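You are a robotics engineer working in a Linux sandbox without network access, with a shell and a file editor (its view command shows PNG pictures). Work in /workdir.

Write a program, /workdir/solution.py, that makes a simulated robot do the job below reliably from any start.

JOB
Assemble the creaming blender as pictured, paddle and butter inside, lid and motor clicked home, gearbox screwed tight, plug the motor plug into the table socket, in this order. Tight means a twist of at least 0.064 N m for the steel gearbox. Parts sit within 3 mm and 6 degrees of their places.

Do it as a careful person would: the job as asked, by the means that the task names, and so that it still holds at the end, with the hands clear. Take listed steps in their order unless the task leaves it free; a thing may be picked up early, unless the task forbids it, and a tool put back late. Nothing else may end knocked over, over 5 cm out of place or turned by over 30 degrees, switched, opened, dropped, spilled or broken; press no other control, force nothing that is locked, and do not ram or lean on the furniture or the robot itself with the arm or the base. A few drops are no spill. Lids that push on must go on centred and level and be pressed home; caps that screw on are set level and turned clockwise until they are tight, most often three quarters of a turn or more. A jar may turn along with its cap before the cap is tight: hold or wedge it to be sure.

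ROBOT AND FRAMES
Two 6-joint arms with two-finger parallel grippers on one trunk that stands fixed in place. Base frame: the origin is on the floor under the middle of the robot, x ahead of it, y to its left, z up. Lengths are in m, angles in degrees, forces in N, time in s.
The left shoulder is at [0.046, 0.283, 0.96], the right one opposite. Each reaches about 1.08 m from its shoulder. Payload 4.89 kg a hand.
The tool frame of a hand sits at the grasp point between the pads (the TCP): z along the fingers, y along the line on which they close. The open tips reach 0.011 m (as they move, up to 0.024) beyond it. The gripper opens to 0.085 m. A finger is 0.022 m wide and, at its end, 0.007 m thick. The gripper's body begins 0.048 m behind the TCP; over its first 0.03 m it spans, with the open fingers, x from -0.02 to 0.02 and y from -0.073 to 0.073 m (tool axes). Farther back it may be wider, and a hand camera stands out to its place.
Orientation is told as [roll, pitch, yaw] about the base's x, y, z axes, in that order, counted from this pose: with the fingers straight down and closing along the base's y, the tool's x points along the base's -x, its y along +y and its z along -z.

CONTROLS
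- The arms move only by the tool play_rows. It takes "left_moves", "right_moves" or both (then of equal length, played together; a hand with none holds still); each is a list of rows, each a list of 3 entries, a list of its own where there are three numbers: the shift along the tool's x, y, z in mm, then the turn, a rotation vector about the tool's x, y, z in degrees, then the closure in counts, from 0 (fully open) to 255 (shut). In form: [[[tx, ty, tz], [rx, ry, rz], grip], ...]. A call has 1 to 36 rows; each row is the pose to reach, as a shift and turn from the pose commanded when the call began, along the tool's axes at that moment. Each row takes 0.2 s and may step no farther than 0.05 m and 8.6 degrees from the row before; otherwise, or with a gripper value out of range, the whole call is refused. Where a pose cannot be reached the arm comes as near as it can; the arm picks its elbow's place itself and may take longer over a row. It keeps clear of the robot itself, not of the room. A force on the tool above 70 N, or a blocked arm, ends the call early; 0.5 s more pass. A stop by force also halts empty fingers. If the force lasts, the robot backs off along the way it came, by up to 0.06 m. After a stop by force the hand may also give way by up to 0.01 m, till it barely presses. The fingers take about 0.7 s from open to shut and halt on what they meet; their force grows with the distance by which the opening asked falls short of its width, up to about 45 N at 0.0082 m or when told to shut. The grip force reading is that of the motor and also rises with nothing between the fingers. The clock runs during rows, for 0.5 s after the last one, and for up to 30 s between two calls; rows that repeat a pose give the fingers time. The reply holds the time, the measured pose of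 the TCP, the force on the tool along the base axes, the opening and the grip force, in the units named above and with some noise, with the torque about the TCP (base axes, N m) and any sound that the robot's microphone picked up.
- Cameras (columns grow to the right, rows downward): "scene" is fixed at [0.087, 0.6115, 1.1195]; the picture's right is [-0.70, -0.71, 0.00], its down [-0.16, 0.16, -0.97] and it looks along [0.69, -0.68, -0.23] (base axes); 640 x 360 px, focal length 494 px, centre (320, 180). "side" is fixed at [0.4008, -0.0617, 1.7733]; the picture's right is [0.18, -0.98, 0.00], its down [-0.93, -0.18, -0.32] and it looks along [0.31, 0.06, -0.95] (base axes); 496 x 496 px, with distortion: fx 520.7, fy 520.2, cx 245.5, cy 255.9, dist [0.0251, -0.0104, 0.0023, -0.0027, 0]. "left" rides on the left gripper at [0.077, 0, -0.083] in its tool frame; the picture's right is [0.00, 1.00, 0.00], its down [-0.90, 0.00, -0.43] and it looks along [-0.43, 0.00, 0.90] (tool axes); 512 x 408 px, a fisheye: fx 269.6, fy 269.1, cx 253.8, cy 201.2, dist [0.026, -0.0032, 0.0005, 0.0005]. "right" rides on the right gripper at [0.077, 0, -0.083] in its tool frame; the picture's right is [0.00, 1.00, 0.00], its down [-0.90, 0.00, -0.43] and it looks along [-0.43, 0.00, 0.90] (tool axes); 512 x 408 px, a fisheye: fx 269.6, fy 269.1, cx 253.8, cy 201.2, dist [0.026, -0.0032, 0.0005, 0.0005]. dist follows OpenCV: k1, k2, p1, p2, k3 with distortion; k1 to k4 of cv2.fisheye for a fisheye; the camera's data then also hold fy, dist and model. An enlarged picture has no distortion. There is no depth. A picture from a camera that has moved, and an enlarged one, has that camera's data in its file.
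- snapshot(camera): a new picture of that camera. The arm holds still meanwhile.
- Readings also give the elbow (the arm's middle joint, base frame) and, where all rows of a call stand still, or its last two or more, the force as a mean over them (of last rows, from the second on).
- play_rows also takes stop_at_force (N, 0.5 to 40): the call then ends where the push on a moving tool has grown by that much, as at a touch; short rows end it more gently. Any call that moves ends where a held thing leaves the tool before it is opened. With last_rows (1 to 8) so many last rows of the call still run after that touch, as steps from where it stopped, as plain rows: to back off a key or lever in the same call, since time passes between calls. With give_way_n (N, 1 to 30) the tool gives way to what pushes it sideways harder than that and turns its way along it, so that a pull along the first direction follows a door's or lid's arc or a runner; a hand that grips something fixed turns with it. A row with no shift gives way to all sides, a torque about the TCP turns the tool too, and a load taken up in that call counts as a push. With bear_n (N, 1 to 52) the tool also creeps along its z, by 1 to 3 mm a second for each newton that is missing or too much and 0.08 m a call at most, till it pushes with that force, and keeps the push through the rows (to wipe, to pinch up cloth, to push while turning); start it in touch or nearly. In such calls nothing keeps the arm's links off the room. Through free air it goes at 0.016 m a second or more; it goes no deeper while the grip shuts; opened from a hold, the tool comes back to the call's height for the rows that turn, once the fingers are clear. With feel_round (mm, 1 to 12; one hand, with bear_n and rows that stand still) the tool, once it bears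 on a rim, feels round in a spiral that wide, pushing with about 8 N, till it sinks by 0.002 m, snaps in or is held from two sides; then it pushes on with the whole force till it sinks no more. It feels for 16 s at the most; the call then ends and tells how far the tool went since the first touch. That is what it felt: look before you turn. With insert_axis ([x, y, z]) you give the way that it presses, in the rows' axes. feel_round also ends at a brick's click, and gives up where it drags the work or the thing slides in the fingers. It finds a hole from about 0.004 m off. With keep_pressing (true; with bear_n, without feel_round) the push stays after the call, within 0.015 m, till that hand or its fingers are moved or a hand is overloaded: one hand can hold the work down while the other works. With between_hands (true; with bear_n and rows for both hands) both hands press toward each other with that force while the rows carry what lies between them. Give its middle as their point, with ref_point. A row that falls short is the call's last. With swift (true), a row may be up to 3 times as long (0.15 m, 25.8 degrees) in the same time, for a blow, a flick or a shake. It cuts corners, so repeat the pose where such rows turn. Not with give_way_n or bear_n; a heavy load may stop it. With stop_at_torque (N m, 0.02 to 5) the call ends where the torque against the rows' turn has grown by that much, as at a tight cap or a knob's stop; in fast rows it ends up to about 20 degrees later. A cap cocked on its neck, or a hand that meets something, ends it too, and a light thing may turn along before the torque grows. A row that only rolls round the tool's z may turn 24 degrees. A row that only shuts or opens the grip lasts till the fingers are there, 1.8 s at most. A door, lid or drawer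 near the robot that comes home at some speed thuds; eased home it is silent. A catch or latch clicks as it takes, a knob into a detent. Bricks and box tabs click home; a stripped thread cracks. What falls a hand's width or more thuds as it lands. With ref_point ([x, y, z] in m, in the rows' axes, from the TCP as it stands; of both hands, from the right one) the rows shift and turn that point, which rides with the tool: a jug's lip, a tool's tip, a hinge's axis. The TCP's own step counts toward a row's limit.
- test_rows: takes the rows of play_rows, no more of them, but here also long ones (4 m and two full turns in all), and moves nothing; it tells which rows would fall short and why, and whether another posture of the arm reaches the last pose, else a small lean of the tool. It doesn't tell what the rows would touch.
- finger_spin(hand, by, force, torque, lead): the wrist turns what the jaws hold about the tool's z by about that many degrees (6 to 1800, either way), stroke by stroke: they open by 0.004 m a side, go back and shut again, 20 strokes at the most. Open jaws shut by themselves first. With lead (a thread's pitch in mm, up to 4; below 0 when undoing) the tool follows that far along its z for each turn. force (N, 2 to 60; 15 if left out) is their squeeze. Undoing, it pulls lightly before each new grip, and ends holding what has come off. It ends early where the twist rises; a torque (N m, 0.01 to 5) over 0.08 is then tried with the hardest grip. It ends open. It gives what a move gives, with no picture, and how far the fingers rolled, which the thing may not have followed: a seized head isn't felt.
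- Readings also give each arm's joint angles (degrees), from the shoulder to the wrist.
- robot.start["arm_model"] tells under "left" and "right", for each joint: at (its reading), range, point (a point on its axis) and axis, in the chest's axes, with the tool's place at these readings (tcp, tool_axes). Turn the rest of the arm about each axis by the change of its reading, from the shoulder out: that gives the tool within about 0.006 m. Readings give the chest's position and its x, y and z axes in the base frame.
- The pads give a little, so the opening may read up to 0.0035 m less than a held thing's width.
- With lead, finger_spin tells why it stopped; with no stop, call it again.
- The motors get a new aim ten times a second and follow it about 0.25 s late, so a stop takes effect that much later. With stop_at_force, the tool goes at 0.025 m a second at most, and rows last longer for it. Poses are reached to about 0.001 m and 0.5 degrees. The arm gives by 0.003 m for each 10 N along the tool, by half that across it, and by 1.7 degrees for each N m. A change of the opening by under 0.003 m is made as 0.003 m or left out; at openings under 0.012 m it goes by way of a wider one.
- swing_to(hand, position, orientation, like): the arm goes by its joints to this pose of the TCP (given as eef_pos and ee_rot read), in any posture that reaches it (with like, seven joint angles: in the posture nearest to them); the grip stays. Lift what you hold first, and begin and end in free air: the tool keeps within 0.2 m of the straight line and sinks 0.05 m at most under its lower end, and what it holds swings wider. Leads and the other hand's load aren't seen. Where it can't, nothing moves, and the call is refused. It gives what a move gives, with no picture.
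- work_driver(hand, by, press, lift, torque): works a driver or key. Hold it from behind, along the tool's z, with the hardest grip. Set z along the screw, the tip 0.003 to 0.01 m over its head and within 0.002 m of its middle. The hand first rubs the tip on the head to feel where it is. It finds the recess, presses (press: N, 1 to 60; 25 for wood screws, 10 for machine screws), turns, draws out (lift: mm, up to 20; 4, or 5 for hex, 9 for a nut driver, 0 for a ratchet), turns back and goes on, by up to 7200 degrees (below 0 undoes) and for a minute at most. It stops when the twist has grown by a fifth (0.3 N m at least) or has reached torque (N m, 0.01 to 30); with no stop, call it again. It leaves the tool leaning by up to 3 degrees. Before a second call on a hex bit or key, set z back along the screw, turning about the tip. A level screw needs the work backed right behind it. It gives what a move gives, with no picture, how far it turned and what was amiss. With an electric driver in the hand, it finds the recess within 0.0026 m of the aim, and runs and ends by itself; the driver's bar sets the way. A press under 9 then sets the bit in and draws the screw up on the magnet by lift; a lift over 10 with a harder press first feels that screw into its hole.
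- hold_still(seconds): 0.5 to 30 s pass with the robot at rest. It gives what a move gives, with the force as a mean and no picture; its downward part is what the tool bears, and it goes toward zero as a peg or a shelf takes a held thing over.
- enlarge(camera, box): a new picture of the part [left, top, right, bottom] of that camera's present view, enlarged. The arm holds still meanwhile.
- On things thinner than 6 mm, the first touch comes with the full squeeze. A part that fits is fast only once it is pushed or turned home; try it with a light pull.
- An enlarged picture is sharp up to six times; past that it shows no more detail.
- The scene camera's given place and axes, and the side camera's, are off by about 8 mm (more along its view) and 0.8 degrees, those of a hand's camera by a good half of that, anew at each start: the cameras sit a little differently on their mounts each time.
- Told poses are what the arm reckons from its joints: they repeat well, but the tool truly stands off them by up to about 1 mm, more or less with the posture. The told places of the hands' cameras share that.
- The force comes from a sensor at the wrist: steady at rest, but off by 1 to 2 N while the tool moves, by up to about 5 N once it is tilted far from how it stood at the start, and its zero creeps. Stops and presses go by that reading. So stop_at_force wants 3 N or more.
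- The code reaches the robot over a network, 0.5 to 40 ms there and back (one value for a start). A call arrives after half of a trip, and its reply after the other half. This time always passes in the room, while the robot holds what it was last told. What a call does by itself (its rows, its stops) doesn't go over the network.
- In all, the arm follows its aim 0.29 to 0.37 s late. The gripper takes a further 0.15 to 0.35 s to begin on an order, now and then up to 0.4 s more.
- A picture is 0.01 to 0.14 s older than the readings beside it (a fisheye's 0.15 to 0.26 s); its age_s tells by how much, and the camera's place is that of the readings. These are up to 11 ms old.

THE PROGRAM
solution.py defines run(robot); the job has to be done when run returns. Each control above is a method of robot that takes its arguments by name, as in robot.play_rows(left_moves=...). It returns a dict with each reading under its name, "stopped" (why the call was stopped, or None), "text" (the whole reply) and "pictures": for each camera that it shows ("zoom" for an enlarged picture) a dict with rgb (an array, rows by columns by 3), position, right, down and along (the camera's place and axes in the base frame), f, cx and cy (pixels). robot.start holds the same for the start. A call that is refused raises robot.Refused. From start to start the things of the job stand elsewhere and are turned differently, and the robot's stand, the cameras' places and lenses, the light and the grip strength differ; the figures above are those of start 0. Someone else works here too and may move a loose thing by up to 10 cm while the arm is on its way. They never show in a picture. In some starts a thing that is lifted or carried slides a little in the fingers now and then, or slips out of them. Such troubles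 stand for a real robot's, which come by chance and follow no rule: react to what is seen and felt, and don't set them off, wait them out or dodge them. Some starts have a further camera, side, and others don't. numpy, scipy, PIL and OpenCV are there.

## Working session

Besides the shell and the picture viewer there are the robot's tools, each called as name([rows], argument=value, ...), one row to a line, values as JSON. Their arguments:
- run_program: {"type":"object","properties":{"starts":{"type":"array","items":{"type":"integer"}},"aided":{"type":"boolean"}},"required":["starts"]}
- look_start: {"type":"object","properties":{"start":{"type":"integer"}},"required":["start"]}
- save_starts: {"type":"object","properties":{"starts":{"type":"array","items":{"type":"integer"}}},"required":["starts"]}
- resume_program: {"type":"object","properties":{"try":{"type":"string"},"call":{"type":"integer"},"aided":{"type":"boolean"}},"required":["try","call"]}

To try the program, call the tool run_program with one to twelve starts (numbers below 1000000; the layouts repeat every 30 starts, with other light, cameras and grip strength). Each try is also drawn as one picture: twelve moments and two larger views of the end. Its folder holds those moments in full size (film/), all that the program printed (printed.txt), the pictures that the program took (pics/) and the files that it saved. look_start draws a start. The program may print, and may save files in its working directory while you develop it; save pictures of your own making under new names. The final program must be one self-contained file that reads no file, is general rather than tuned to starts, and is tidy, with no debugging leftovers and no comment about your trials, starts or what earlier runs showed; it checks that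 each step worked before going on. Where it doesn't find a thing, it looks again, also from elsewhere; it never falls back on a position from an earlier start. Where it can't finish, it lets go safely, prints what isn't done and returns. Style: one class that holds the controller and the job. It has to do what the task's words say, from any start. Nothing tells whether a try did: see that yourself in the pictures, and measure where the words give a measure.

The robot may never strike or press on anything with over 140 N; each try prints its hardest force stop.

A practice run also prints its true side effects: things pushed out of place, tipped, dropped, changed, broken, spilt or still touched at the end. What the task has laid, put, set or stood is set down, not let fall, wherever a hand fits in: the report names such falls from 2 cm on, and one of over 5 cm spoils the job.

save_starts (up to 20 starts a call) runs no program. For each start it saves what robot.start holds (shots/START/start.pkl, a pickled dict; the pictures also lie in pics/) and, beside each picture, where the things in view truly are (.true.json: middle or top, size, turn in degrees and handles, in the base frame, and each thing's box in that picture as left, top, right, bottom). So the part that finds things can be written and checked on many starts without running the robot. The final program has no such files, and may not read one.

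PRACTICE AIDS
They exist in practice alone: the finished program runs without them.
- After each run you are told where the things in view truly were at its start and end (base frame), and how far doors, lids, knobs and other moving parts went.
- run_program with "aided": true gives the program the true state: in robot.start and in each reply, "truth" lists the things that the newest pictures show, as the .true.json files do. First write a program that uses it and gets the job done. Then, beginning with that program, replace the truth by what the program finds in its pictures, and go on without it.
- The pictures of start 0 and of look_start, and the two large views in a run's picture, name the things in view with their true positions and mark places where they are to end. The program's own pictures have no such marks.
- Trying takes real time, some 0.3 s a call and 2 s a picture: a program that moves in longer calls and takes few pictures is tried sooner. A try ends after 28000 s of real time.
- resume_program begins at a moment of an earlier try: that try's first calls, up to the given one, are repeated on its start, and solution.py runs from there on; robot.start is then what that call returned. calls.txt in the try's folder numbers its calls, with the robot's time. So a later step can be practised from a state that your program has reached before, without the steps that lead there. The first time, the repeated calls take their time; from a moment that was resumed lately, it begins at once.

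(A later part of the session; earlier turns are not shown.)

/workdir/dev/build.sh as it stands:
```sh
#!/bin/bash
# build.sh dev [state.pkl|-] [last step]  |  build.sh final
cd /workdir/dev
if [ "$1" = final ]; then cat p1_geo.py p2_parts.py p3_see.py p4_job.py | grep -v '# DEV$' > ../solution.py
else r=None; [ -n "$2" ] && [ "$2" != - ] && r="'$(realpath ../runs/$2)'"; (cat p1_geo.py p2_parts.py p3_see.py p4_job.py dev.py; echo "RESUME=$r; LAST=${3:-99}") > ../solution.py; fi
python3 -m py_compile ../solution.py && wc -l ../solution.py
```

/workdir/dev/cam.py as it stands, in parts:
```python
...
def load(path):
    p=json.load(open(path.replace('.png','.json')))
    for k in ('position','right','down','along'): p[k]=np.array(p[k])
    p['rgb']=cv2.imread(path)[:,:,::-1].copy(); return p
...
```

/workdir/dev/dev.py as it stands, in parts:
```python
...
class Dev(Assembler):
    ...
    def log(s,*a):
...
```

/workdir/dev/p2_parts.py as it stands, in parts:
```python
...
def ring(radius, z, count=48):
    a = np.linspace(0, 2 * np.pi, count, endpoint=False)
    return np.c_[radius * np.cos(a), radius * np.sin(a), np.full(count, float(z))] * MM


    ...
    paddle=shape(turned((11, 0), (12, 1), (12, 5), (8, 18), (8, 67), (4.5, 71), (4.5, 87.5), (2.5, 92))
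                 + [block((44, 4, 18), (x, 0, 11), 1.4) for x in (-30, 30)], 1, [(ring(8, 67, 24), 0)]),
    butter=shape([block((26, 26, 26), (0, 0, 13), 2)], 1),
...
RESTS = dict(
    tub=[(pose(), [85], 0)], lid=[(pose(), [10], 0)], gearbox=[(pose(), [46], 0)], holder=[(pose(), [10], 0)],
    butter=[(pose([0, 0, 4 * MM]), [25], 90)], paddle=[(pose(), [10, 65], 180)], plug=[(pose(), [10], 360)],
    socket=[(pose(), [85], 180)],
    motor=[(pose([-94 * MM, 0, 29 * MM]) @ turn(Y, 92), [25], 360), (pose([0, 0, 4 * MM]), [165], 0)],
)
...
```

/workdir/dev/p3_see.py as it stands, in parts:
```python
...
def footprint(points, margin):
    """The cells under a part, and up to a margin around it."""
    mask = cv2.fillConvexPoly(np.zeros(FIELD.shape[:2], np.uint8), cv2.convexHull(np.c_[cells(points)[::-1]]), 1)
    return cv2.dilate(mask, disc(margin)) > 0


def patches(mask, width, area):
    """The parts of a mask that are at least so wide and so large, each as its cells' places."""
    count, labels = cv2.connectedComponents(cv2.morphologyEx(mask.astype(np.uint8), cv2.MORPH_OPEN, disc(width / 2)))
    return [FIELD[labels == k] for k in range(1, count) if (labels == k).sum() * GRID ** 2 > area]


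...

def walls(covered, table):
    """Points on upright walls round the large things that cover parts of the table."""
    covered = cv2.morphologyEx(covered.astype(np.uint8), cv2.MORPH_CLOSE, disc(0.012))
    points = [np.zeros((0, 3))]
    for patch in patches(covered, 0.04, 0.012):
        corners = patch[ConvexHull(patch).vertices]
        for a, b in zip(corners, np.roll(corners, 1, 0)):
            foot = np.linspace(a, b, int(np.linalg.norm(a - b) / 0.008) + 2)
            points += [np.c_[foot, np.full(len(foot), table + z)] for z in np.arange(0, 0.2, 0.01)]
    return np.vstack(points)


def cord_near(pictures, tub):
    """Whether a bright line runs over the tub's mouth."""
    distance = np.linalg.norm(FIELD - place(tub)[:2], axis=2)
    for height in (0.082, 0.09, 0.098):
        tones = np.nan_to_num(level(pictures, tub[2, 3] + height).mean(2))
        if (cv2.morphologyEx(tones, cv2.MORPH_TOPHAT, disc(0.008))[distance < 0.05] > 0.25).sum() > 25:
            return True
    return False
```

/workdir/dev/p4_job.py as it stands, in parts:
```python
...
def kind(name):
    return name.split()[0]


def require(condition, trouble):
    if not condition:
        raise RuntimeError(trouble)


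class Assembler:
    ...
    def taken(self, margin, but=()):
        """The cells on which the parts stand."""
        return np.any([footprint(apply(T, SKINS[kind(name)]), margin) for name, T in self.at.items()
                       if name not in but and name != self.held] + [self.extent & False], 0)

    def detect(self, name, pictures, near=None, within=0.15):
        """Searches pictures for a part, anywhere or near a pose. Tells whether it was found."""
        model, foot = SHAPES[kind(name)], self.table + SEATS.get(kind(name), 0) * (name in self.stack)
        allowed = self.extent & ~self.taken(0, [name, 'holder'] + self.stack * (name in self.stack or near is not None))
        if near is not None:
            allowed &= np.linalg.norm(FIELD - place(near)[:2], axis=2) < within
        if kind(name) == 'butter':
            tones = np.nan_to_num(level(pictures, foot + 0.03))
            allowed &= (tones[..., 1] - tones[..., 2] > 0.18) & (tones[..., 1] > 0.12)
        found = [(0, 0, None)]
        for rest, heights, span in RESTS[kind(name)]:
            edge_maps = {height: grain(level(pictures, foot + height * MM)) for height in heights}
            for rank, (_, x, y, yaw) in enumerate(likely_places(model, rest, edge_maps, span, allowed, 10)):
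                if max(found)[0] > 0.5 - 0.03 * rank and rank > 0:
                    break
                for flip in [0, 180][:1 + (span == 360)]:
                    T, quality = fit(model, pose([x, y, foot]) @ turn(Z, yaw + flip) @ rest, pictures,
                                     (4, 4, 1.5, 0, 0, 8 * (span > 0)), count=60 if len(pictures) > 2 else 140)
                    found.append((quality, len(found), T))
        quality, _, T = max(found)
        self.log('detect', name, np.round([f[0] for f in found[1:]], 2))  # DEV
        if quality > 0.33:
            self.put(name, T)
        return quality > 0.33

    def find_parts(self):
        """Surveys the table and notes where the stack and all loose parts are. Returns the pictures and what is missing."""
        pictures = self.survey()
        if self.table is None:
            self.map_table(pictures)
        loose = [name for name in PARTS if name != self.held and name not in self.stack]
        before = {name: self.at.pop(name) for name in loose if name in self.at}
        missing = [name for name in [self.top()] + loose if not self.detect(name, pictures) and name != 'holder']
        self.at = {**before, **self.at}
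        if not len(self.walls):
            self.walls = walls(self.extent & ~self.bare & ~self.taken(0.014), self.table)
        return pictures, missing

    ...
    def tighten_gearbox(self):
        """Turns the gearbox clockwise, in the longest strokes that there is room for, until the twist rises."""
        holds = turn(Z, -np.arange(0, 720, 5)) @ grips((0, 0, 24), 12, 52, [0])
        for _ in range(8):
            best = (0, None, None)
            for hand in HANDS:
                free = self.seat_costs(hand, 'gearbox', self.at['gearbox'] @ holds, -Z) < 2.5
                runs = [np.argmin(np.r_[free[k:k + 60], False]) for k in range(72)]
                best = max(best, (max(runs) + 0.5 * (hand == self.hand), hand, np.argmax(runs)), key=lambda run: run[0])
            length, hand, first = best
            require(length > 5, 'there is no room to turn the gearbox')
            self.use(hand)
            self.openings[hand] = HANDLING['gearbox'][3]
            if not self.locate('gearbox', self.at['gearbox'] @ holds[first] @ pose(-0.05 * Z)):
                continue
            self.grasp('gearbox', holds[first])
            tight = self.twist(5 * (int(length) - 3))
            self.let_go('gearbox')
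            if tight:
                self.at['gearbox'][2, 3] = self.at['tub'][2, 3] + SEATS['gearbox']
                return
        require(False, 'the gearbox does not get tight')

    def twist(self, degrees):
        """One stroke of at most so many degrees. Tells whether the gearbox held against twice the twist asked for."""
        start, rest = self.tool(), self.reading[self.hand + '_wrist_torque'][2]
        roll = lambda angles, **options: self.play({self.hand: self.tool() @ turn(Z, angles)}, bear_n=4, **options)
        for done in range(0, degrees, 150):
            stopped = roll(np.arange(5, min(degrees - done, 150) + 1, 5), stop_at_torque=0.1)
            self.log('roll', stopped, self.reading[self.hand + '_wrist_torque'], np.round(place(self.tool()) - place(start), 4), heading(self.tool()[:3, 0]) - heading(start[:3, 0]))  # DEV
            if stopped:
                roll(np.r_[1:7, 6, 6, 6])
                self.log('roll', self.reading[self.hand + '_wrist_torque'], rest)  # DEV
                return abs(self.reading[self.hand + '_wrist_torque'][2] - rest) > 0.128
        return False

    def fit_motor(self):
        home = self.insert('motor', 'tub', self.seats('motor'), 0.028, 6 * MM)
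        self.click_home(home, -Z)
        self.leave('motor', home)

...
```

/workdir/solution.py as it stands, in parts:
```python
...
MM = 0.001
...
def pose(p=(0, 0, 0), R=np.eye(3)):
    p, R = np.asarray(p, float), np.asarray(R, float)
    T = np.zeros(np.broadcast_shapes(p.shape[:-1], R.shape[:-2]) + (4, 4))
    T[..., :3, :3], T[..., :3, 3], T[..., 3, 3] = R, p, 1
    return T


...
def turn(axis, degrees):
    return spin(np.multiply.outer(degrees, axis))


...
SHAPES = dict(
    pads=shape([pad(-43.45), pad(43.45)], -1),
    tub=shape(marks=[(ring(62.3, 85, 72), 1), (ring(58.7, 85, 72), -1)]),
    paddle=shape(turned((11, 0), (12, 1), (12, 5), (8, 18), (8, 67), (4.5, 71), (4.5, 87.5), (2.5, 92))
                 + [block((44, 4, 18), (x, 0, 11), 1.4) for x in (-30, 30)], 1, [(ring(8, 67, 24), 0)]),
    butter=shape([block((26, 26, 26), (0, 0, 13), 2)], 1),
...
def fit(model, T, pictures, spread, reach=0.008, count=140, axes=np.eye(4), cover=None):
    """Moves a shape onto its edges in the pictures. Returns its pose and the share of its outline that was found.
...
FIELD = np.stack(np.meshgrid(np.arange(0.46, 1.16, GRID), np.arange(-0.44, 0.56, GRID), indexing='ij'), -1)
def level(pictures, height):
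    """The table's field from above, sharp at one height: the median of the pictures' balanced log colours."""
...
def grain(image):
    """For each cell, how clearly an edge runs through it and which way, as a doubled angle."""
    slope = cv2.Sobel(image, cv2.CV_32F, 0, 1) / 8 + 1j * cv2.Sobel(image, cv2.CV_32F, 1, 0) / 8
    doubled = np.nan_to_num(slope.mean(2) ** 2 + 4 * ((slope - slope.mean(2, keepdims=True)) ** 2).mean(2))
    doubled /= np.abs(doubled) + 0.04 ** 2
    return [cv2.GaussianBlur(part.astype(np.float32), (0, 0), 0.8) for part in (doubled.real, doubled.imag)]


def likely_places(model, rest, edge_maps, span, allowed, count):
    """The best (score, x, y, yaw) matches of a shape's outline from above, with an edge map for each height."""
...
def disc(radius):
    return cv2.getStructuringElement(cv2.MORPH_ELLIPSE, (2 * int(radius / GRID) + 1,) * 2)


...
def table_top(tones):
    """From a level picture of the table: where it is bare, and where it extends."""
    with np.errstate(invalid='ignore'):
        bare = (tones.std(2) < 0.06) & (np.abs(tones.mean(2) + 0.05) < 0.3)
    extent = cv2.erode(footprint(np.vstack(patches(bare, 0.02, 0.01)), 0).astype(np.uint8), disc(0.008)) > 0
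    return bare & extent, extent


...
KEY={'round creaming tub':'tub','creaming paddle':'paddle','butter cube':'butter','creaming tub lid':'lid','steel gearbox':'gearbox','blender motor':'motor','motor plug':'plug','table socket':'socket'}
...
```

View /tmp/a.png

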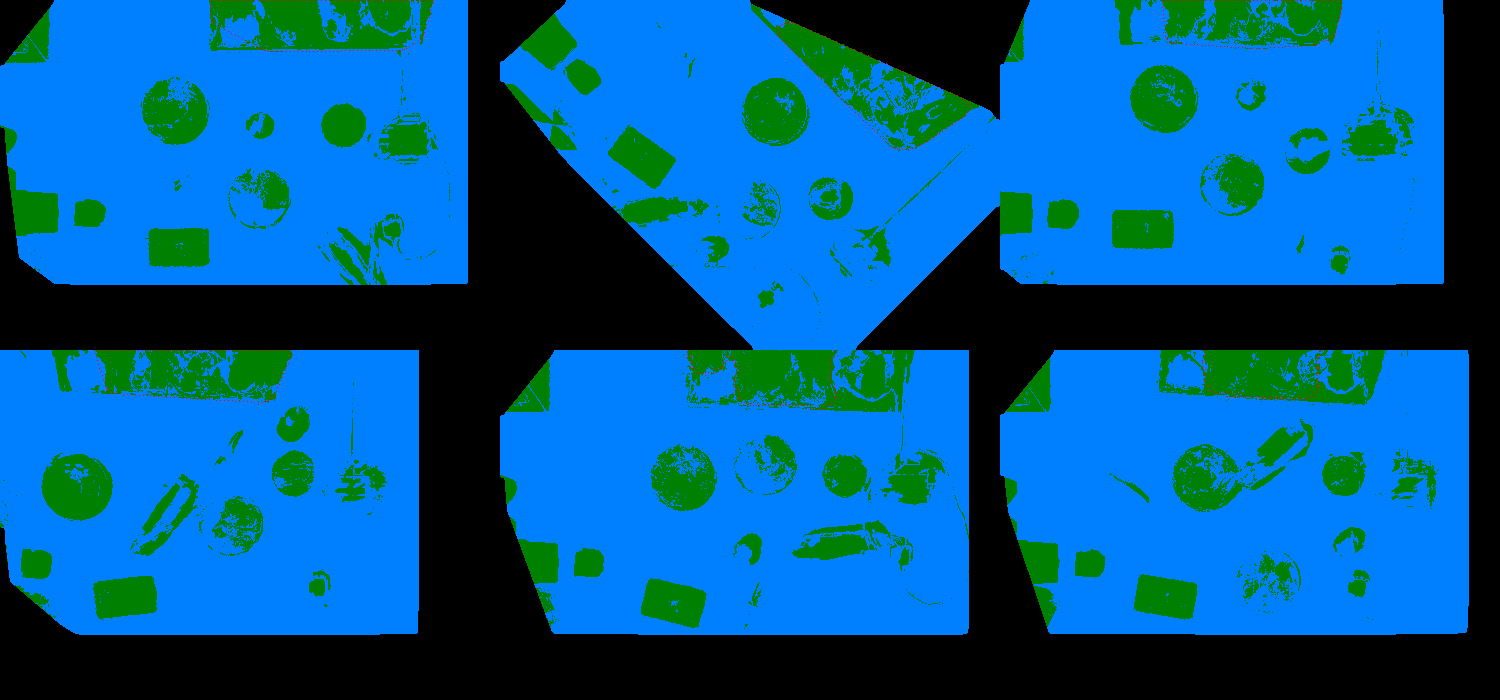

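```bash
cd /tmp; cat > /workdir/dev/t9.py <<'E'
import sys; exec(open('/workdir/solution.py').read())
for s in sys.argv[1:]:
    P,st,start_=pickle.load(open(f'/tmp/cal{s}.pkl','rb'))
    tr=[t for t in start_['truth'] if 'paddle' in t['name']][0]['centre']
    L={h:grain(level(P,st['table']+h*MM)) for h in (3,6,10,20,45,65,90)}
    bare,extent=table_top(level(P,st['table']+3*MM)); r=[]
    allowed=cv2.erode(extent.astype(np.uint8),disc(0.02))>0
    for t in start_['truth']:
        if KEY.get(t['name']) in('tub','lid','socket','gearbox','motor','plug'): allowed&=np.linalg.norm(FIELD-t['centre'][:2],axis=2)>0.05
    nomark=dict(SHAPES['paddle'],marks=[])
    for m,hs in ((SHAPES['paddle'],[10,65]),(nomark,[3]),(nomark,[6]),(nomark,[10]),(SHAPES['paddle'],[3,65]),(nomark,[3,20]),(SHAPES['paddle'],[3,20,65])):
        c=likely_places(m,pose(),{h:L[h] for h in hs},180,allowed,40)
        k=[i for i,(sc,x,y,yaw) in enumerate(c) if np.hypot(x-tr[0],y-tr[1])<0.008]
        r.append('%s:%s'%(hs,k and '%d %.2f'%(k[0],c[k[0]][0])))
        if k: best=c[k[0]]
    T=pose([*best[1:3],st['table']])@turn(Z,best[3])
    print(s,*r,[round(fit(dict(SHAPES['paddle'],sign=g),T,P,(4,4,1.5,0,0,8),count=60)[1],2) for g in(1,0)], [round(fit(dict(SHAPES['paddle'],sign=0),pose([*b[1:3],st['table']])@turn(Z,b[3]),P,(4,4,1.5,0,0,8),count=60)[1],2) for b in c[:6]])
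E
python3 /workdir/dev/t9.py 30 32 34 50 51 53
```

```text
30 [10, 65]:0 0.47 [3]:[] [6]:[] [10]:37 0.41 [3, 65]:4 0.35 [3, 20]:2 0.40 [3, 20, 65]:0 0.44 [0.41, 0.48] [0.48, 0.22, 0.2, 0.2, 0.22, 0.18]
32 [10, 65]:1 0.43 [3]:21 0.47 [6]:12 0.53 [10]:3 0.56 [3, 65]:1 0.41 [3, 20]:0 0.41 [3, 20, 65]:0 0.39 [0.38, 0.45] [0.45, 0.18, 0.21, 0.18, 0.16, 0.13]
34 [10, 65]:[] [3]:[] [6]:[] [10]:[] [3, 65]:[] [3, 20]:29 0.28 [3, 20, 65]:20 0.24 [0.42, 0.5] [0.23, 0.21, 0.21, 0.21, 0.21, 0.22]
50 [10, 65]:0 0.49 [3]:[] [6]:[] [10]:27 0.41 [3, 65]:0 0.46 [3, 20]:0 0.42 [3, 20, 65]:0 0.45 [0.43, 0.51] [0.51, 0.22, 0.19, 0.18, 0.2, 0.21]
51 [10, 65]:1 0.38 [3]:[] [6]:[] [10]:[] [3, 65]:3 0.36 [3, 20]:26 0.32 [3, 20, 65]:0 0.34 [0.41, 0.51] [0.51, 0.32, 0.29, 0.2, 0.29, 0.21]
53 [10, 65]:1 0.40 [3]:18 0.46 [6]:5 0.50 [10]:3 0.47 [3, 65]:1 0.37 [3, 20]:0 0.43 [3, 20, 65]:0 0.37 [0.42, 0.49] [0.49, 0.19, 0.19, 0.23, 0.21, 0.19]
```

```bash
cd /workdir/dev; python3 - <<'E'
s=open('p2_parts.py').read()
s=s.replace("for x in (-30, 30)], 1, [(ring(8, 67, 24), 0)]),","for x in (-30, 30)], 0, [(ring(8, 67, 24), 0)]),")
s=s.replace("paddle=[(pose(), [10, 65], 180)]","paddle=[(pose(), [3, 20, 65], 180)]")
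open('p2_parts.py','w').write(s)
s=open('p4_job.py').read()
a=s.index("        found = [(0, 0, None)]"); b=s.index("        self.log('detect'")
s=s[:a]+'''        guesses = [(rank, k, pose([x, y, foot]) @ turn(Z, yaw), rest, span)
                   for k, (rest, heights, span) in enumerate(RESTS[kind(name)])
                   for rank, (_, x, y, yaw) in enumerate(likely_places(
                       model, rest, {h: grain(level(pictures, foot + h * MM)) for h in heights}, span, allowed, 24))]
        found = [(0, 0, None)]
        for rank, _, guess, rest, span in sorted(guesses):
            if rank and max(found)[0] > max(0.58 - 0.04 * rank, 0.39):
                break
            for flip in [0, 180][:1 + (span == 360)]:
                T, quality = fit(model, guess @ turn(Z, flip) @ rest, pictures, (4, 4, 1.5, 0, 0, 8 * (span > 0)),
                                 count=60 if len(pictures) > 2 else 140)
                found.append((quality, len(found), T))
        quality, _, T = max(found)
'''+s[b:]
s=s.replace("quality > 0.33","quality > 0.36")
open('p4_job.py','w').write(s)
E
./build.sh dev; cd /tmp;  python3 /workdir/dev/t8.py 34 | sed 's/#0 0s detect//' | tr '\n' ' '
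```

```text
1305 ../solution.py
 tub [0.66]  socket [0.45 0.09 0.1  0.09]  holder [0.46 0.21 0.26 0.19]  lid [0.49 0.15 0.11]  gearbox [0.44 0.21 0.34 0.27]  motor [0.1  0.1  0.72]  plug [0.61 0.46]  paddle [0.23 0.21 0.12 0.13 0.13 0.21 0.14 0.16 0.16 0.12 0.13 0.12 0.12 0.15 0.13 0.16 0.21 0.14 0.14 0.13 0.17 0.21 0.22 0.16]  butter 1 [0.58]  butter 2 [0.7] not found: paddle 34 table 0.7384351417842929 cord None 26.8s tub [-0.   0.8 -1.1] socket [-0.1  0.7 -1. ] lid [-1.1  1.5 -1.4] gearbox [ 0.4  0.9 -1.2] motor [-0.3  0.8 -0.6] plug [-0.2  1.3 -1.3] butter 1 [-0.   1.2 -0.4] butter 2 [ 0.1  0.9 -0.1]  
```

run_program(starts=[60], aided=true)

```text
start 60: the program ran to its end; ended at 343 s after 170 calls; force stops 0; side effects: none; picture: runs/011_start60/film.png
truly, at the start (base frame, m): round creaming tub middle [0.766, 0.04, 0.782], turned -86.0 degrees; creaming paddle middle [0.78, 0.215, 0.786], turned -49.0 degrees; butter cube middle [0.664, 0.228, 0.757], turned -84.0 degrees; butter cube middle [0.665, 0.174, 0.757], turned -93.0 degrees; creaming tub lid middle [0.936, 0.209, 0.757], turned -83.0 degrees; steel gearbox middle [0.907, 0.041, 0.763], turned 100.0 degrees; blender motor middle [0.627, -0.147, 0.765], turned -62.0 degrees; motor plug middle [0.711, -0.225, 0.749], turned -82.0 degrees; table socket middle [0.846, -0.245, 0.784], turned -90.0 degrees; motor cord middle [0.742, -0.247, 0.751]; butter plate middle [0.664, 0.201, 0.744], turned -89.0 degrees; brownie middle [0.73, 0.38, 0.752], turned -96.0 degrees; pink cake box right inner wall middle [0.733, 0.474, 0.741], turned to 0.0 degrees (shut 90.0, open 0.0)
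truly, at the end (base frame, m): round creaming tub middle [0.765, 0.042, 0.782], turned -87.0 degrees; creaming paddle middle [0.766, 0.042, 0.792], turned -62.0 degrees; butter cube middle [0.741, 0.029, 0.759], turned -152.0 degrees; butter cube middle [0.79, 0.055, 0.759], turned -62.0 degrees; creaming tub lid middle [0.765, 0.042, 0.832], turned -97.0 degrees; steel gearbox middle [0.765, 0.042, 0.852], turned -22.0 degrees; blender motor middle [0.765, 0.042, 0.954], turned 159.0 degrees; motor plug middle [0.827, -0.245, 0.784], turned -89.0 degrees; table socket middle [0.846, -0.245, 0.784], turned -90.0 degrees; pink cake box right front ear middle [0.661, 0.551, 0.741], turned to -0.0 degrees (shut 90.0, open 0.0); brownie middle [0.73, 0.38, 0.752], turned -96.0 degrees; pink cake box right inner wall middle [0.733, 0.474, 0.741], turned to 0.0 degrees (shut 90.0, open 0.0); pink cake box right wall top middle [0.733, 0.505, 0.741], turned to -0.0 degrees (shut 90.0, open 0.0); pink cake box right outer wall middle [0.733, 0.537, 0.741], turned to -0.0 degrees (shut 90.0, open 0.0); butter plate middle [0.664, 0.201, 0.744], turned -89.0 degrees
truly, parts that move: pink cake box right inner wall turns from 90 (shut) to 0 (open) degrees: 0 at the start, 0 to 0 on the way, 0 at the end; pink cake box right wall top turns from 90 (shut) to 0 (open) degrees: -0 at the start, -0 to -0 on the way, -0 at the end; pink cake box right outer wall turns from 90 (shut) to 0 (open) degrees: -0 at the start, -0 to -0 on the way, -0 at the end; pink cake box right front ear turns from 90 (shut) to 0 (open) degrees: -0 at the start, -0 to -0 on the way, -0 at the end; pink cake box right back ear turns from 90 (shut) to 0 (open) degrees: 0 at the start, 0 to 0 on the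 way, 0 at the end; pink cake box right lid wing turns from 90 (shut) to 0 (open) degrees: 0 at the start, 0 to 0 on the way, 0 at the end
The blender is assembled and plugged in.
```

```bash
cd /workdir
cat runs/011_start60/log.txt | cut -c1-200
```

```text
#0 0s === step 0 find the parts
#19 22s survey 12
#19 22s detect tub [0.54 0.09]
#19 22s detect socket [0.39 0.02 0.05 0.02 0.14 0.03 0.09 0.05 0.07 0.05 0.03 0.21 0.09 0.12 0.08 0.05 0.04 0.14 0.23 0.06 0.09 0.04 0.12 0.07]
#19 22s detect holder [0.44 0.17 0.15 0.16]
#19 22s detect lid [0.47 0.17 0.15]
#19 22s detect gearbox [0.5  0.29]
#19 22s detect motor [0.62 0.24 0.12]
#19 22s detect plug [0.66 0.5 ]
#19 22s detect paddle [0.43 0.11 0.15 0.16]
#19 22s detect butter 1 [0.62]
#19 22s detect butter 2 [0.57]
#19 22s === step 1 make room
#19 22s === step 2 fit the paddle
#19 22s grip paddle 0.94 ('left', array([  6.,  46.,  76., 122.,  90.,  -3.]), 0)
#19 22s grip paddle 0.94 ('left', array([  6.,  46.,  76., 122.,  90.,  -3.]), 0)
#21 54s measure paddle q 0.60 moved [-0.2  0.2  0.2] [-0.   0.   0.1] ERR [ 0.2  0.7 -1.7] tilt 0.0/0
#24 60s grasp paddle 0.0156 43.1
#27 65s measure tub q 0.80 moved [0.6 0.3 0.2] [ 0. -0.  0.] ERR [ 1.   0.9 -1.4] tilt 0.0/0
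#29 66s held paddle q 0.60 moved [0.4 0.4 0.2] [0.4 0.6 0. ] ERR [ 0.1  0.3 -2.5] tilt 0.6/0
#29 66s measure tub q 0.84 moved [-0.4 -0.3  0.1] [ 0. -0. -0.] ERR [ 0.6  0.7 -1.3] tilt 0.0/0
#32 75s    reply ["stopped in row 18 (left hand): the force on the tool changed by as much as was asked; the commanded pose now lies on the row's line, as far along as the tool go"] [-0.4, 0.6, 1.6]
#32 75s touch paddle -0.6
#36 80s measure paddle q 0.64 moved [-0.1 -0.   0.4] [-0.   0.  -0.3] ERR [ 0.4  0.7 -1.3] tilt 0.0/0
#36 80s === step 3 add the first butter cube
#36 80s grip butter 1 1.36 ('left', array([  5.,  35., 101., 136.,  90., -80.]), 0)
#38 84s measure butter 1 q 0.97 moved [-0.3 -0.2  0.1] [ 0. -0.  0.] ERR [ 0.7  0.2 -0.7] tilt 0.0/0
#41 90s grasp butter 1 0.0252 3.1
#44 96s measure paddle q 0.58 moved [ 0.7 -0.   0.2] [ 0. -0.  0.] ERR [ 1.2  0.7 -1.6] tilt 0.0/0
#46 97s held butter 1 q 0.60 moved [ 1.8  0.5 -0.4] [-0.6  0.7 -0.5] ERR [ 2.   0.5 -0.3] tilt 0.7/0
#46 97s measure paddle q 0.58 moved [0.2 0.3 0.1] [ 0.  -0.  -0.1] ERR [ 1.4  1.  -1.5] tilt 0.0/0
#49 105s    reply ["stopped in row 11 (left hand): the force on the tool changed by as much as was asked; the commanded pose now lies on the row's line, as far along as the tool go"] [1.1, 0.8, 0.4]
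#49 105s touch butter 1 4.7
#53 111s measure butter 1 q 0.81 moved [-2.4 -1.1  0.5] [-0.  -0.  -0.4] ERR [ 0.7  0.  -0.9] tilt 0.0/0
#53 111s === step 4 add the second butter cube
#53 111s grip butter 2 1.19 ('left', array([ 10.,  37.,  98., 134.,  90.,   7.]), 0)
#55 116s measure butter 2 q 0.96 moved [-0.3 -0.2 -0.1] [ 0.   0.  -0.5] ERR [ 0.1  0.3 -0.3] tilt 0.0/0
#58 122s grasp butter 2 0.0249 4.8
#61 127s measure paddle q 0.61 moved [-3.  -1.7  0.2] [-0.   0.   0.5] ERR [ 0.5  0.3 -1.3] tilt 0.0/0
#63 129s held butter 2 q 0.72 moved [ 0.3 -0.4 -0.1] [ 0.3 -0.3  0.1] ERR [ 0.1 -0.1 -0.6] tilt 0.7/1
#63 129s measure paddle q 0.58 moved [-0.5  0.2  0.3] [-0.  0.  0.] ERR [-0.   0.5 -1. ] tilt 0.0/0
#66 137s    reply ["stopped in row 9 (left hand): the force on the tool changed by as much as was asked; the commanded pose now lies on the row's line, as far along as the tool got"] [-0.7, 0.3, 0.3]
#66 137s touch butter 2 8.1
#70 142s measure butter 2 q 0.80 moved [1.6 1.1 0.5] [ 0.  -0.   0.1] ERR [ 0.8 -0.4 -0.5] tilt 0.0/0
#70 142s === step 5 click the lid on
#70 142s grip lid 0.77 ('left', array([  5.,  64.,  47., 122.,  89.,  -5.]), 10)
#70 142s grip lid 0.77 ('left', array([  5.,  64.,  47., 122.,  89.,  -5.]), 10)
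#72 146s measure lid q 0.55 moved [ 1.1 -0.6 -0.4] [ 0. -0. -0.] ERR [ 0.9 -0.5 -1.8] tilt 0.0/0
#75 152s grasp lid 0.0408 43.0
#78 157s measure tub q 0.89 moved [ 1.2  0.9 -0.5] [ 0. -0.  0.] ERR [ 0.2  0.4 -1. ] tilt 0.0/0
#80 159s held lid q 0.70 moved [2.8 0.1 6.8] [-0.2 -0.6  0. ] ERR [ 1.4 -0.6 -1.7] tilt 0.7/1
#82 160s held lid q 0.72 moved [-0.1  0.3 -0. ] [-0.  0. -0.] ERR [ 1.1 -0.6 -1.2] tilt 0.3/0
#85 166s    reply ["stopped in row 16 (left hand): the force on the tool changed by as much as was asked; the commanded pose now lies on the row's line, as far along as the tool go"] [0.4, -0.4, 1.4]
#85 166s touch lid 0.9
#86 169s    reply ['heard: snap'] [-1.7, 0.6, 25.7]
#86 169s press 26 -0.0 True
#90 174s measure lid q 0.56 moved [ 0.6 -0.1 -0.1] [ 0. -0.  0.] ERR [ 0.8  0.3 -1.6] tilt 0.0/0
#90 174s === step 6 set the gearbox on
#90 174s grip gearbox 1.42 ('left', array([  17.,   72.,   30.,  110.,   96., -143.]), 10)
#90 174s grip gearbox 1.42 ('left', array([  17.,   72.,   30.,  110.,   96., -143.]), 10)
#92 184s measure gearbox q 0.70 moved [-0.3 -0.4 -0.6] [-0. -0.  0.] ERR [-0.3 -0.2 -1.5] tilt 0.0/0
#95 190s grasp gearbox 0.0519 42.2
#98 196s measure lid q 0.67 moved [ 0.2 -0.1 -0.9] [-0.  0. -0.] ERR [ 0.4  0.2 -2.4] tilt 0.0/0
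#100 198s held gearbox q 0.67 moved [-0.1  0.3  1. ] [-0.2 -0.1 -0.1] ERR [ 0.6 -0.8 -1.8] tilt 0.4/0
#103 204s    reply ["stopped in row 16 (left hand): the force on the tool changed by as much as was asked; the commanded pose now lies on the row's line, as far along as the tool go"] [-0.3, -1.0, 2.1
#103 204s touch gearbox 4.1
#107 209s measure gearbox q 0.72 moved [-0.1  0.2  1.1] [-0. -0.  0.] ERR [ 0.3 -0.6 -1.3] tilt 0.0/0
#107 209s === step 7 screw the gearbox tight
#109 217s measure gearbox q 0.84 moved [-0.3  0.7  0.8] [ 0.  0. -0.] ERR [ 0.1 -0.  -1.5] tilt 0.0/0
#112 224s grasp gearbox 0.0513 42.8
#113 230s roll None [-0.16, -0.18, -0.02] [-0.0004  0.0011 -0.0025] 210.20000000000002
#114 232s    reply ['stopped in row 5 (left hand): the torque grew by the amount asked; the commanded pose is now the measured one'] [-1.0, 0.4, 0.9]
#114 232s roll stopped in row 5 (left hand): the torque grew by the amount asked; the commanded pose is now the measured one [-0.07, -0.14, -0.11] [-0.0003  0.0013 -0.0029] 189.20000000000002
#115 234s roll [0.06, 0.06, 0.09] -0.01
#119 244s measure gearbox q 0.82 moved [ 0.6  1.2 -2.5] [ 0.  0. -0.] ERR [ 0.7  0.1 -1. ] tilt 0.0/0
#122 251s grasp gearbox 0.0516 42.7
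#123 252s    reply ['stopped in row 2 (left hand): the torque grew by the amount asked; the commanded pose is now the measured one'] [0.1, 0.8, 0.8]
#123 252s roll stopped in row 2 (left hand): the torque grew by the amount asked; the commanded pose is now the measured one [-0.12, -0.04, -0.15] [0. 0. 0.] -1.2999999999999865
#124 254s roll [-0.05, -0.05, 0.21] -0.03
#126 258s === step 8 click the motor in
#126 258s grip motor 0.31 ('left', array([ 44.,  58.,  66., 128., 122., -98.]), 32)
#126 258s grip motor 0.31 ('left', array([ 44.,  58.,  66., 128., 122., -98.]), 32)
#129 269s measure motor q 0.81 moved [ 0.2 -0.4  0. ] [ 0.2 -0.3  0.2] ERR [-0.2  0.1 -0.9] tilt 92.3/92
#132 275s grasp motor 0.0525 42.6
#135 285s measure gearbox q 0.69 moved [ 0.6 -0.5  2.8] [ 0. -0. -0.] ERR [ 1.3 -0.3 -1.3] tilt 0.0/0
#137 287s held motor q 0.62 moved [-2.   0.1  3.8] [-0.1  6.1  0.3] ERR [ 1.7  0.5 -1.1] tilt 6.0/5
#137 287s measure gearbox q 0.53 moved [0.4 0.1 0.2] [-0.  0. -0.] ERR [ 1.7 -0.2 -1.1] tilt 0.0/0
#139 289s held motor q 0.64 moved [-0.1  0.   0.4] [-0.  -0.4  0. ] ERR [ 2.   0.1 -0.8] tilt 0.5/1
#139 289s measure gearbox q 0.54 moved [-0.1 -0.2  0.1] [ 0.  0. -0.] ERR [ 1.6 -0.4 -0.9] tilt 0.0/0
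#141 294s    reply ["stopped in row 17 (left hand): the force on the tool changed by as much as was asked; the commanded pose now lies on the row's line, as far along as the tool go"] [1.2, 0.0, -1.7]
#141 294s touch motor 1.1
#142 297s    reply ['heard: snap'] [1.8, 0.3, 21.5]
#142 297s press 26 -0.1 True
#146 303s measure motor q 0.59 moved [-1.2  0.1 -0.1] [ 0.2 -0.1  0. ] ERR [ 0.4 -0.2 -1. ] tilt 0.2/0
#146 303s === step 9 plug the motor in
#146 303s grip plug 2.35 ('right', array([  5.,  38., 110., 168.,  89.,  -4.]), 20)
#146 303s grip plug 2.35 ('right', array([  5.,  38., 110., 168.,  89.,  -4.]), 20)
#149 310s measure plug q 0.15 moved [ 3.1 -3.7  0.6] [-1.8  3.8  2.8] ERR [-2.9 -5.   0.1] tilt 4.2/90
#150 310s detect plug [0.58 0.39]
#150 310s grip plug 2.26 ('right', array([  0.,  38., 108., 163.,  78., -34.]), 20)
#152 314s measure plug q 0.74 moved [-0.2  0.2  0.1] [-0.4  0.1 -0.2] ERR [-1.   1.1 -0.4] tilt 0.4/90
#155 320s grasp plug 0.036 42.7
#158 324s measure socket q 0.60 moved [-0.  -0.3  0.3] [-0.  -0.   0.1] ERR [-0.3  0.5 -0.8] tilt 0.0/90
#160 327s held plug q 0.57 moved [1.1 0.3 2.7] [-0.1  0.1  0.1] ERR [-0.6  0.3 -1.8] tilt 0.3/91
#162 328s held plug q 0.62 moved [ 0.1 -0.1 -0.9] [ 0.1 -1.6 -0.1] ERR [-0.9  0.1 -0.7] tilt 1.6/92
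#164 332s    reply ["stopped in row 10 (right hand): the force on the tool changed by as much as was asked; the commanded pose now lies on the row's line, as far along as the tool g"] [-2.0, 0.4, 0.0]
#164 332s touch plug 13.9
#165 334s    reply ['heard: snap'] [-12.9, 0.2, 3.3]
#165 334s press 26 1.3 True
#169 339s measure plug q 0.63 moved [-1.2  0.1  0.8] [-0.1 -0.1  0.3] ERR [-0.9  0.5 -0.1] tilt 0.2/90
#170 343s end
```

View /workdir/runs/011_start60/film.png

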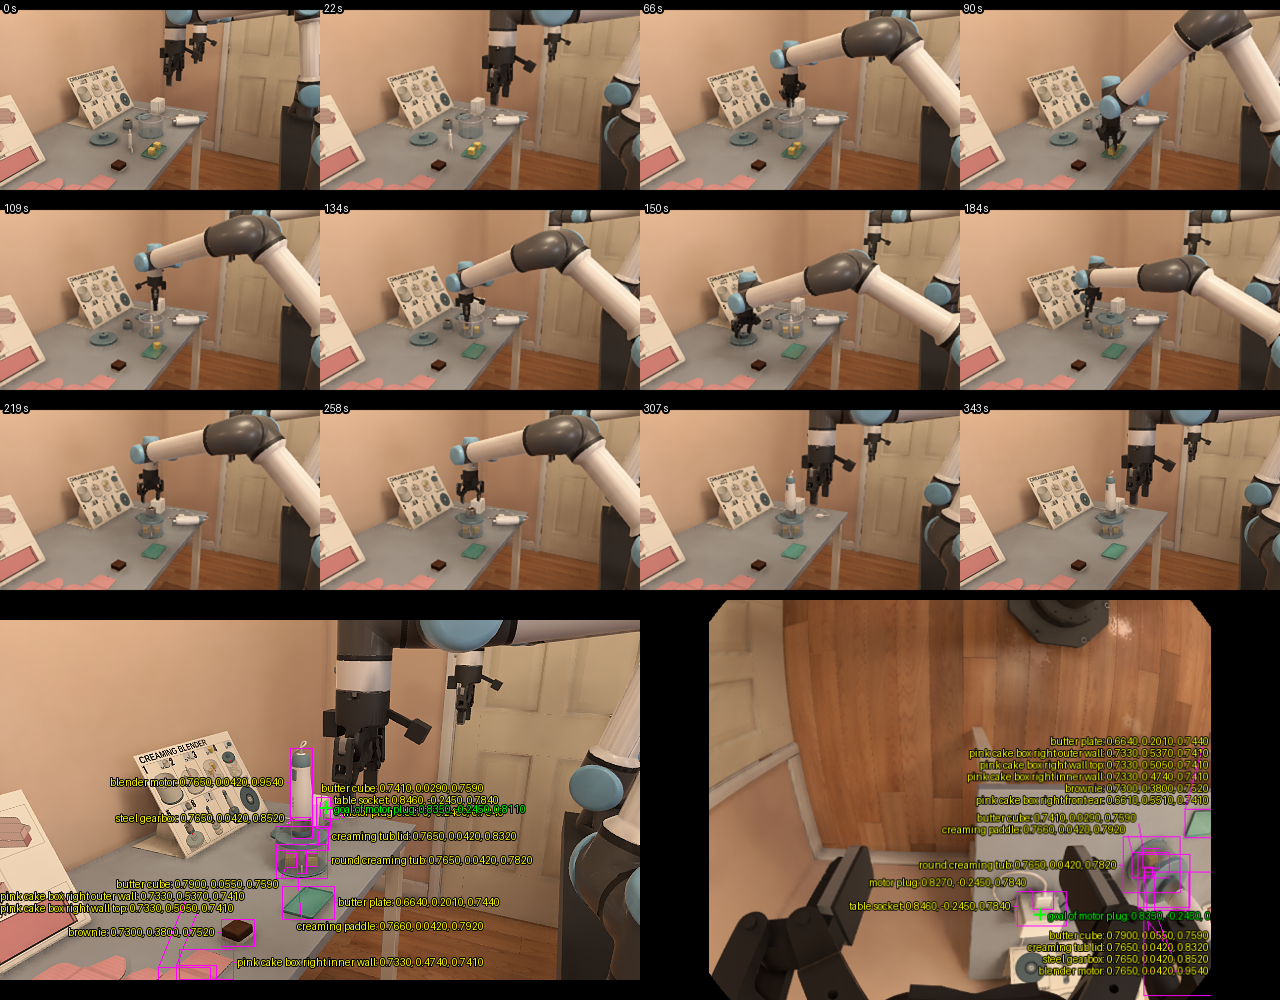

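```bash
cd /workdir/dev; python3 - <<'E'
s=open('p3_see.py').read()
a=s.index('def walls'); b=s.index('def cord_near')
s=s[:a]+'''def things(covered, area):
    """The corners of each thing of at least some area that covers a part of the table."""
    covered = cv2.morphologyEx(covered.astype(np.uint8), cv2.MORPH_CLOSE, disc(0.012))
    return [patch[ConvexHull(patch).vertices] for patch in patches(covered, 0.04, area)]


def wall(corners, foot):
    """Points on an upright wall through some corners."""
    line = np.vstack([np.linspace(a, b, int(np.linalg.norm(a - b) / 0.008) + 2)
                      for a, b in zip(corners, np.roll(corners, 1, 0))])
    return np.vstack([np.c_[line, np.full(len(line), foot + z)] for z in np.arange(0, 0.2, 0.01)])


'''+s[b:]
open('p3_see.py','w').write(s)
s=open('p4_job.py').read()
s=s.replace('''        if not len(self.walls):
            self.walls = walls(self.extent & ~self.bare & ~self.taken(0.014), self.table)
''','''        if not len(self.walls):
            self.walls = np.vstack([self.walls] + [wall(corners, self.table) for corners in self.others(0.012)])
''')
s=s.replace('''    def detect(self''','''    def others(self, area):
        """The corners of the things on the table that are no parts, from some area on."""
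        return things(self.extent & ~self.bare & ~self.taken(0.014), area)

    def detect(self''')
s=s.replace('''        if kind(name) == 'butter':
            tones =''','''        if name == 'paddle' and near is None:
            allowed &= cv2.erode(self.extent.astype(np.uint8), disc(0.014)) & ~self.taken(0.012, ['paddle']) > 0
            for corners in self.others(0.002):
                allowed &= ~footprint(corners, 0.012)
        if kind(name) == 'butter':
            tones =''')
s=s.replace("self.extent.astype(np.uint8), disc(0.014)) & ~self.taken(0.012, ['paddle']) > 0","self.extent.astype(np.uint8), disc(0.014)).astype(bool) & ~self.taken(0.012, [name])")
a=s.index("            if stopped:\n                roll(np.r_"); b=s.index("    def fit_motor")
s=s[:a]+'''            for _ in range(5 * bool(stopped)):
                roll(np.r_[1:5, 4, 4, 4])
                self.log('roll', self.reading[self.hand + '_wrist_torque'], rest)  # DEV
                if self.reading[self.hand + '_wrist_torque'][2] - rest > 0.128:
                    return True
            if stopped:
                break
        return False

'''+s[b:]
s=s.replace("tight = self.twist(5 * (int(length) - 3))","tight = self.twist(5 * (int(length) - 5))").replace("require(length > 5,","require(length > 7,")
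open('p4_job.py','w').write(s)
E
./build.sh dev; cd /tmp;  python3 /workdir/dev/t8.py 34 32 | sed 's/#0 0s detect//' | tr '\n' ' '
```

```text
1317 ../solution.py
 tub [0.66]  socket [0.45 0.09 0.1  0.09]  holder [0.46 0.21 0.26 0.19]  lid [0.49 0.15 0.11]  gearbox [0.44 0.21 0.34 0.27]  motor [0.1  0.1  0.72]  plug [0.61 0.46]  paddle [0.21 0.21 0.21 0.21 0.19 0.19 0.19 0.19 0.16 0.21 0.17 0.21 0.23 0.18 0.2  0.5 ]  butter 1 [0.58]  butter 2 [0.7] 34 table 0.7384351417842929 cord False 23.2s tub [-0.   0.8 -1.1] socket [-0.1  0.7 -1. ] lid [-1.1  1.5 -1.4] gearbox [ 0.4  0.9 -1.2] motor [-0.3  0.8 -0.6] plug [-0.2  1.3 -1.3] paddle [-0.1  1.4 -2.5] butter 1 [-0.   1.2 -0.4] butter 2 [ 0.1  0.9 -0.1]   tub [0.58]  socket [0.44 0.21 0.1  0.14]  holder [0.46 0.21 0.24]  lid [0.47 0.15 0.18]  gearbox [0.54 0.2 ]  motor [0.65 0.23 0.08]  plug [0.51 0.4  0.26 0.24]  paddle [0.45 0.18 0.18 0.13]  butter 1 [0.54]  butter 2 [0.52 0.16] 32 table 0.7379476897424526 cord False 18.1s tub [-0.5 -1.1 -1.6] socket [-0.6 -1.2 -1.1] lid [-0.8 -1.9 -2.1] gearbox [-0.6 -0.7 -1.3] motor [ 0.1 -0.4 -1.4] plug [-0.7 -0.9 -0.8] paddle [-0.2 -1.5 -2.6] butter 1 [ 0.3 -0.9 -1.1] butter 2 [ 0.1 -0.7 -1.5]  
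```

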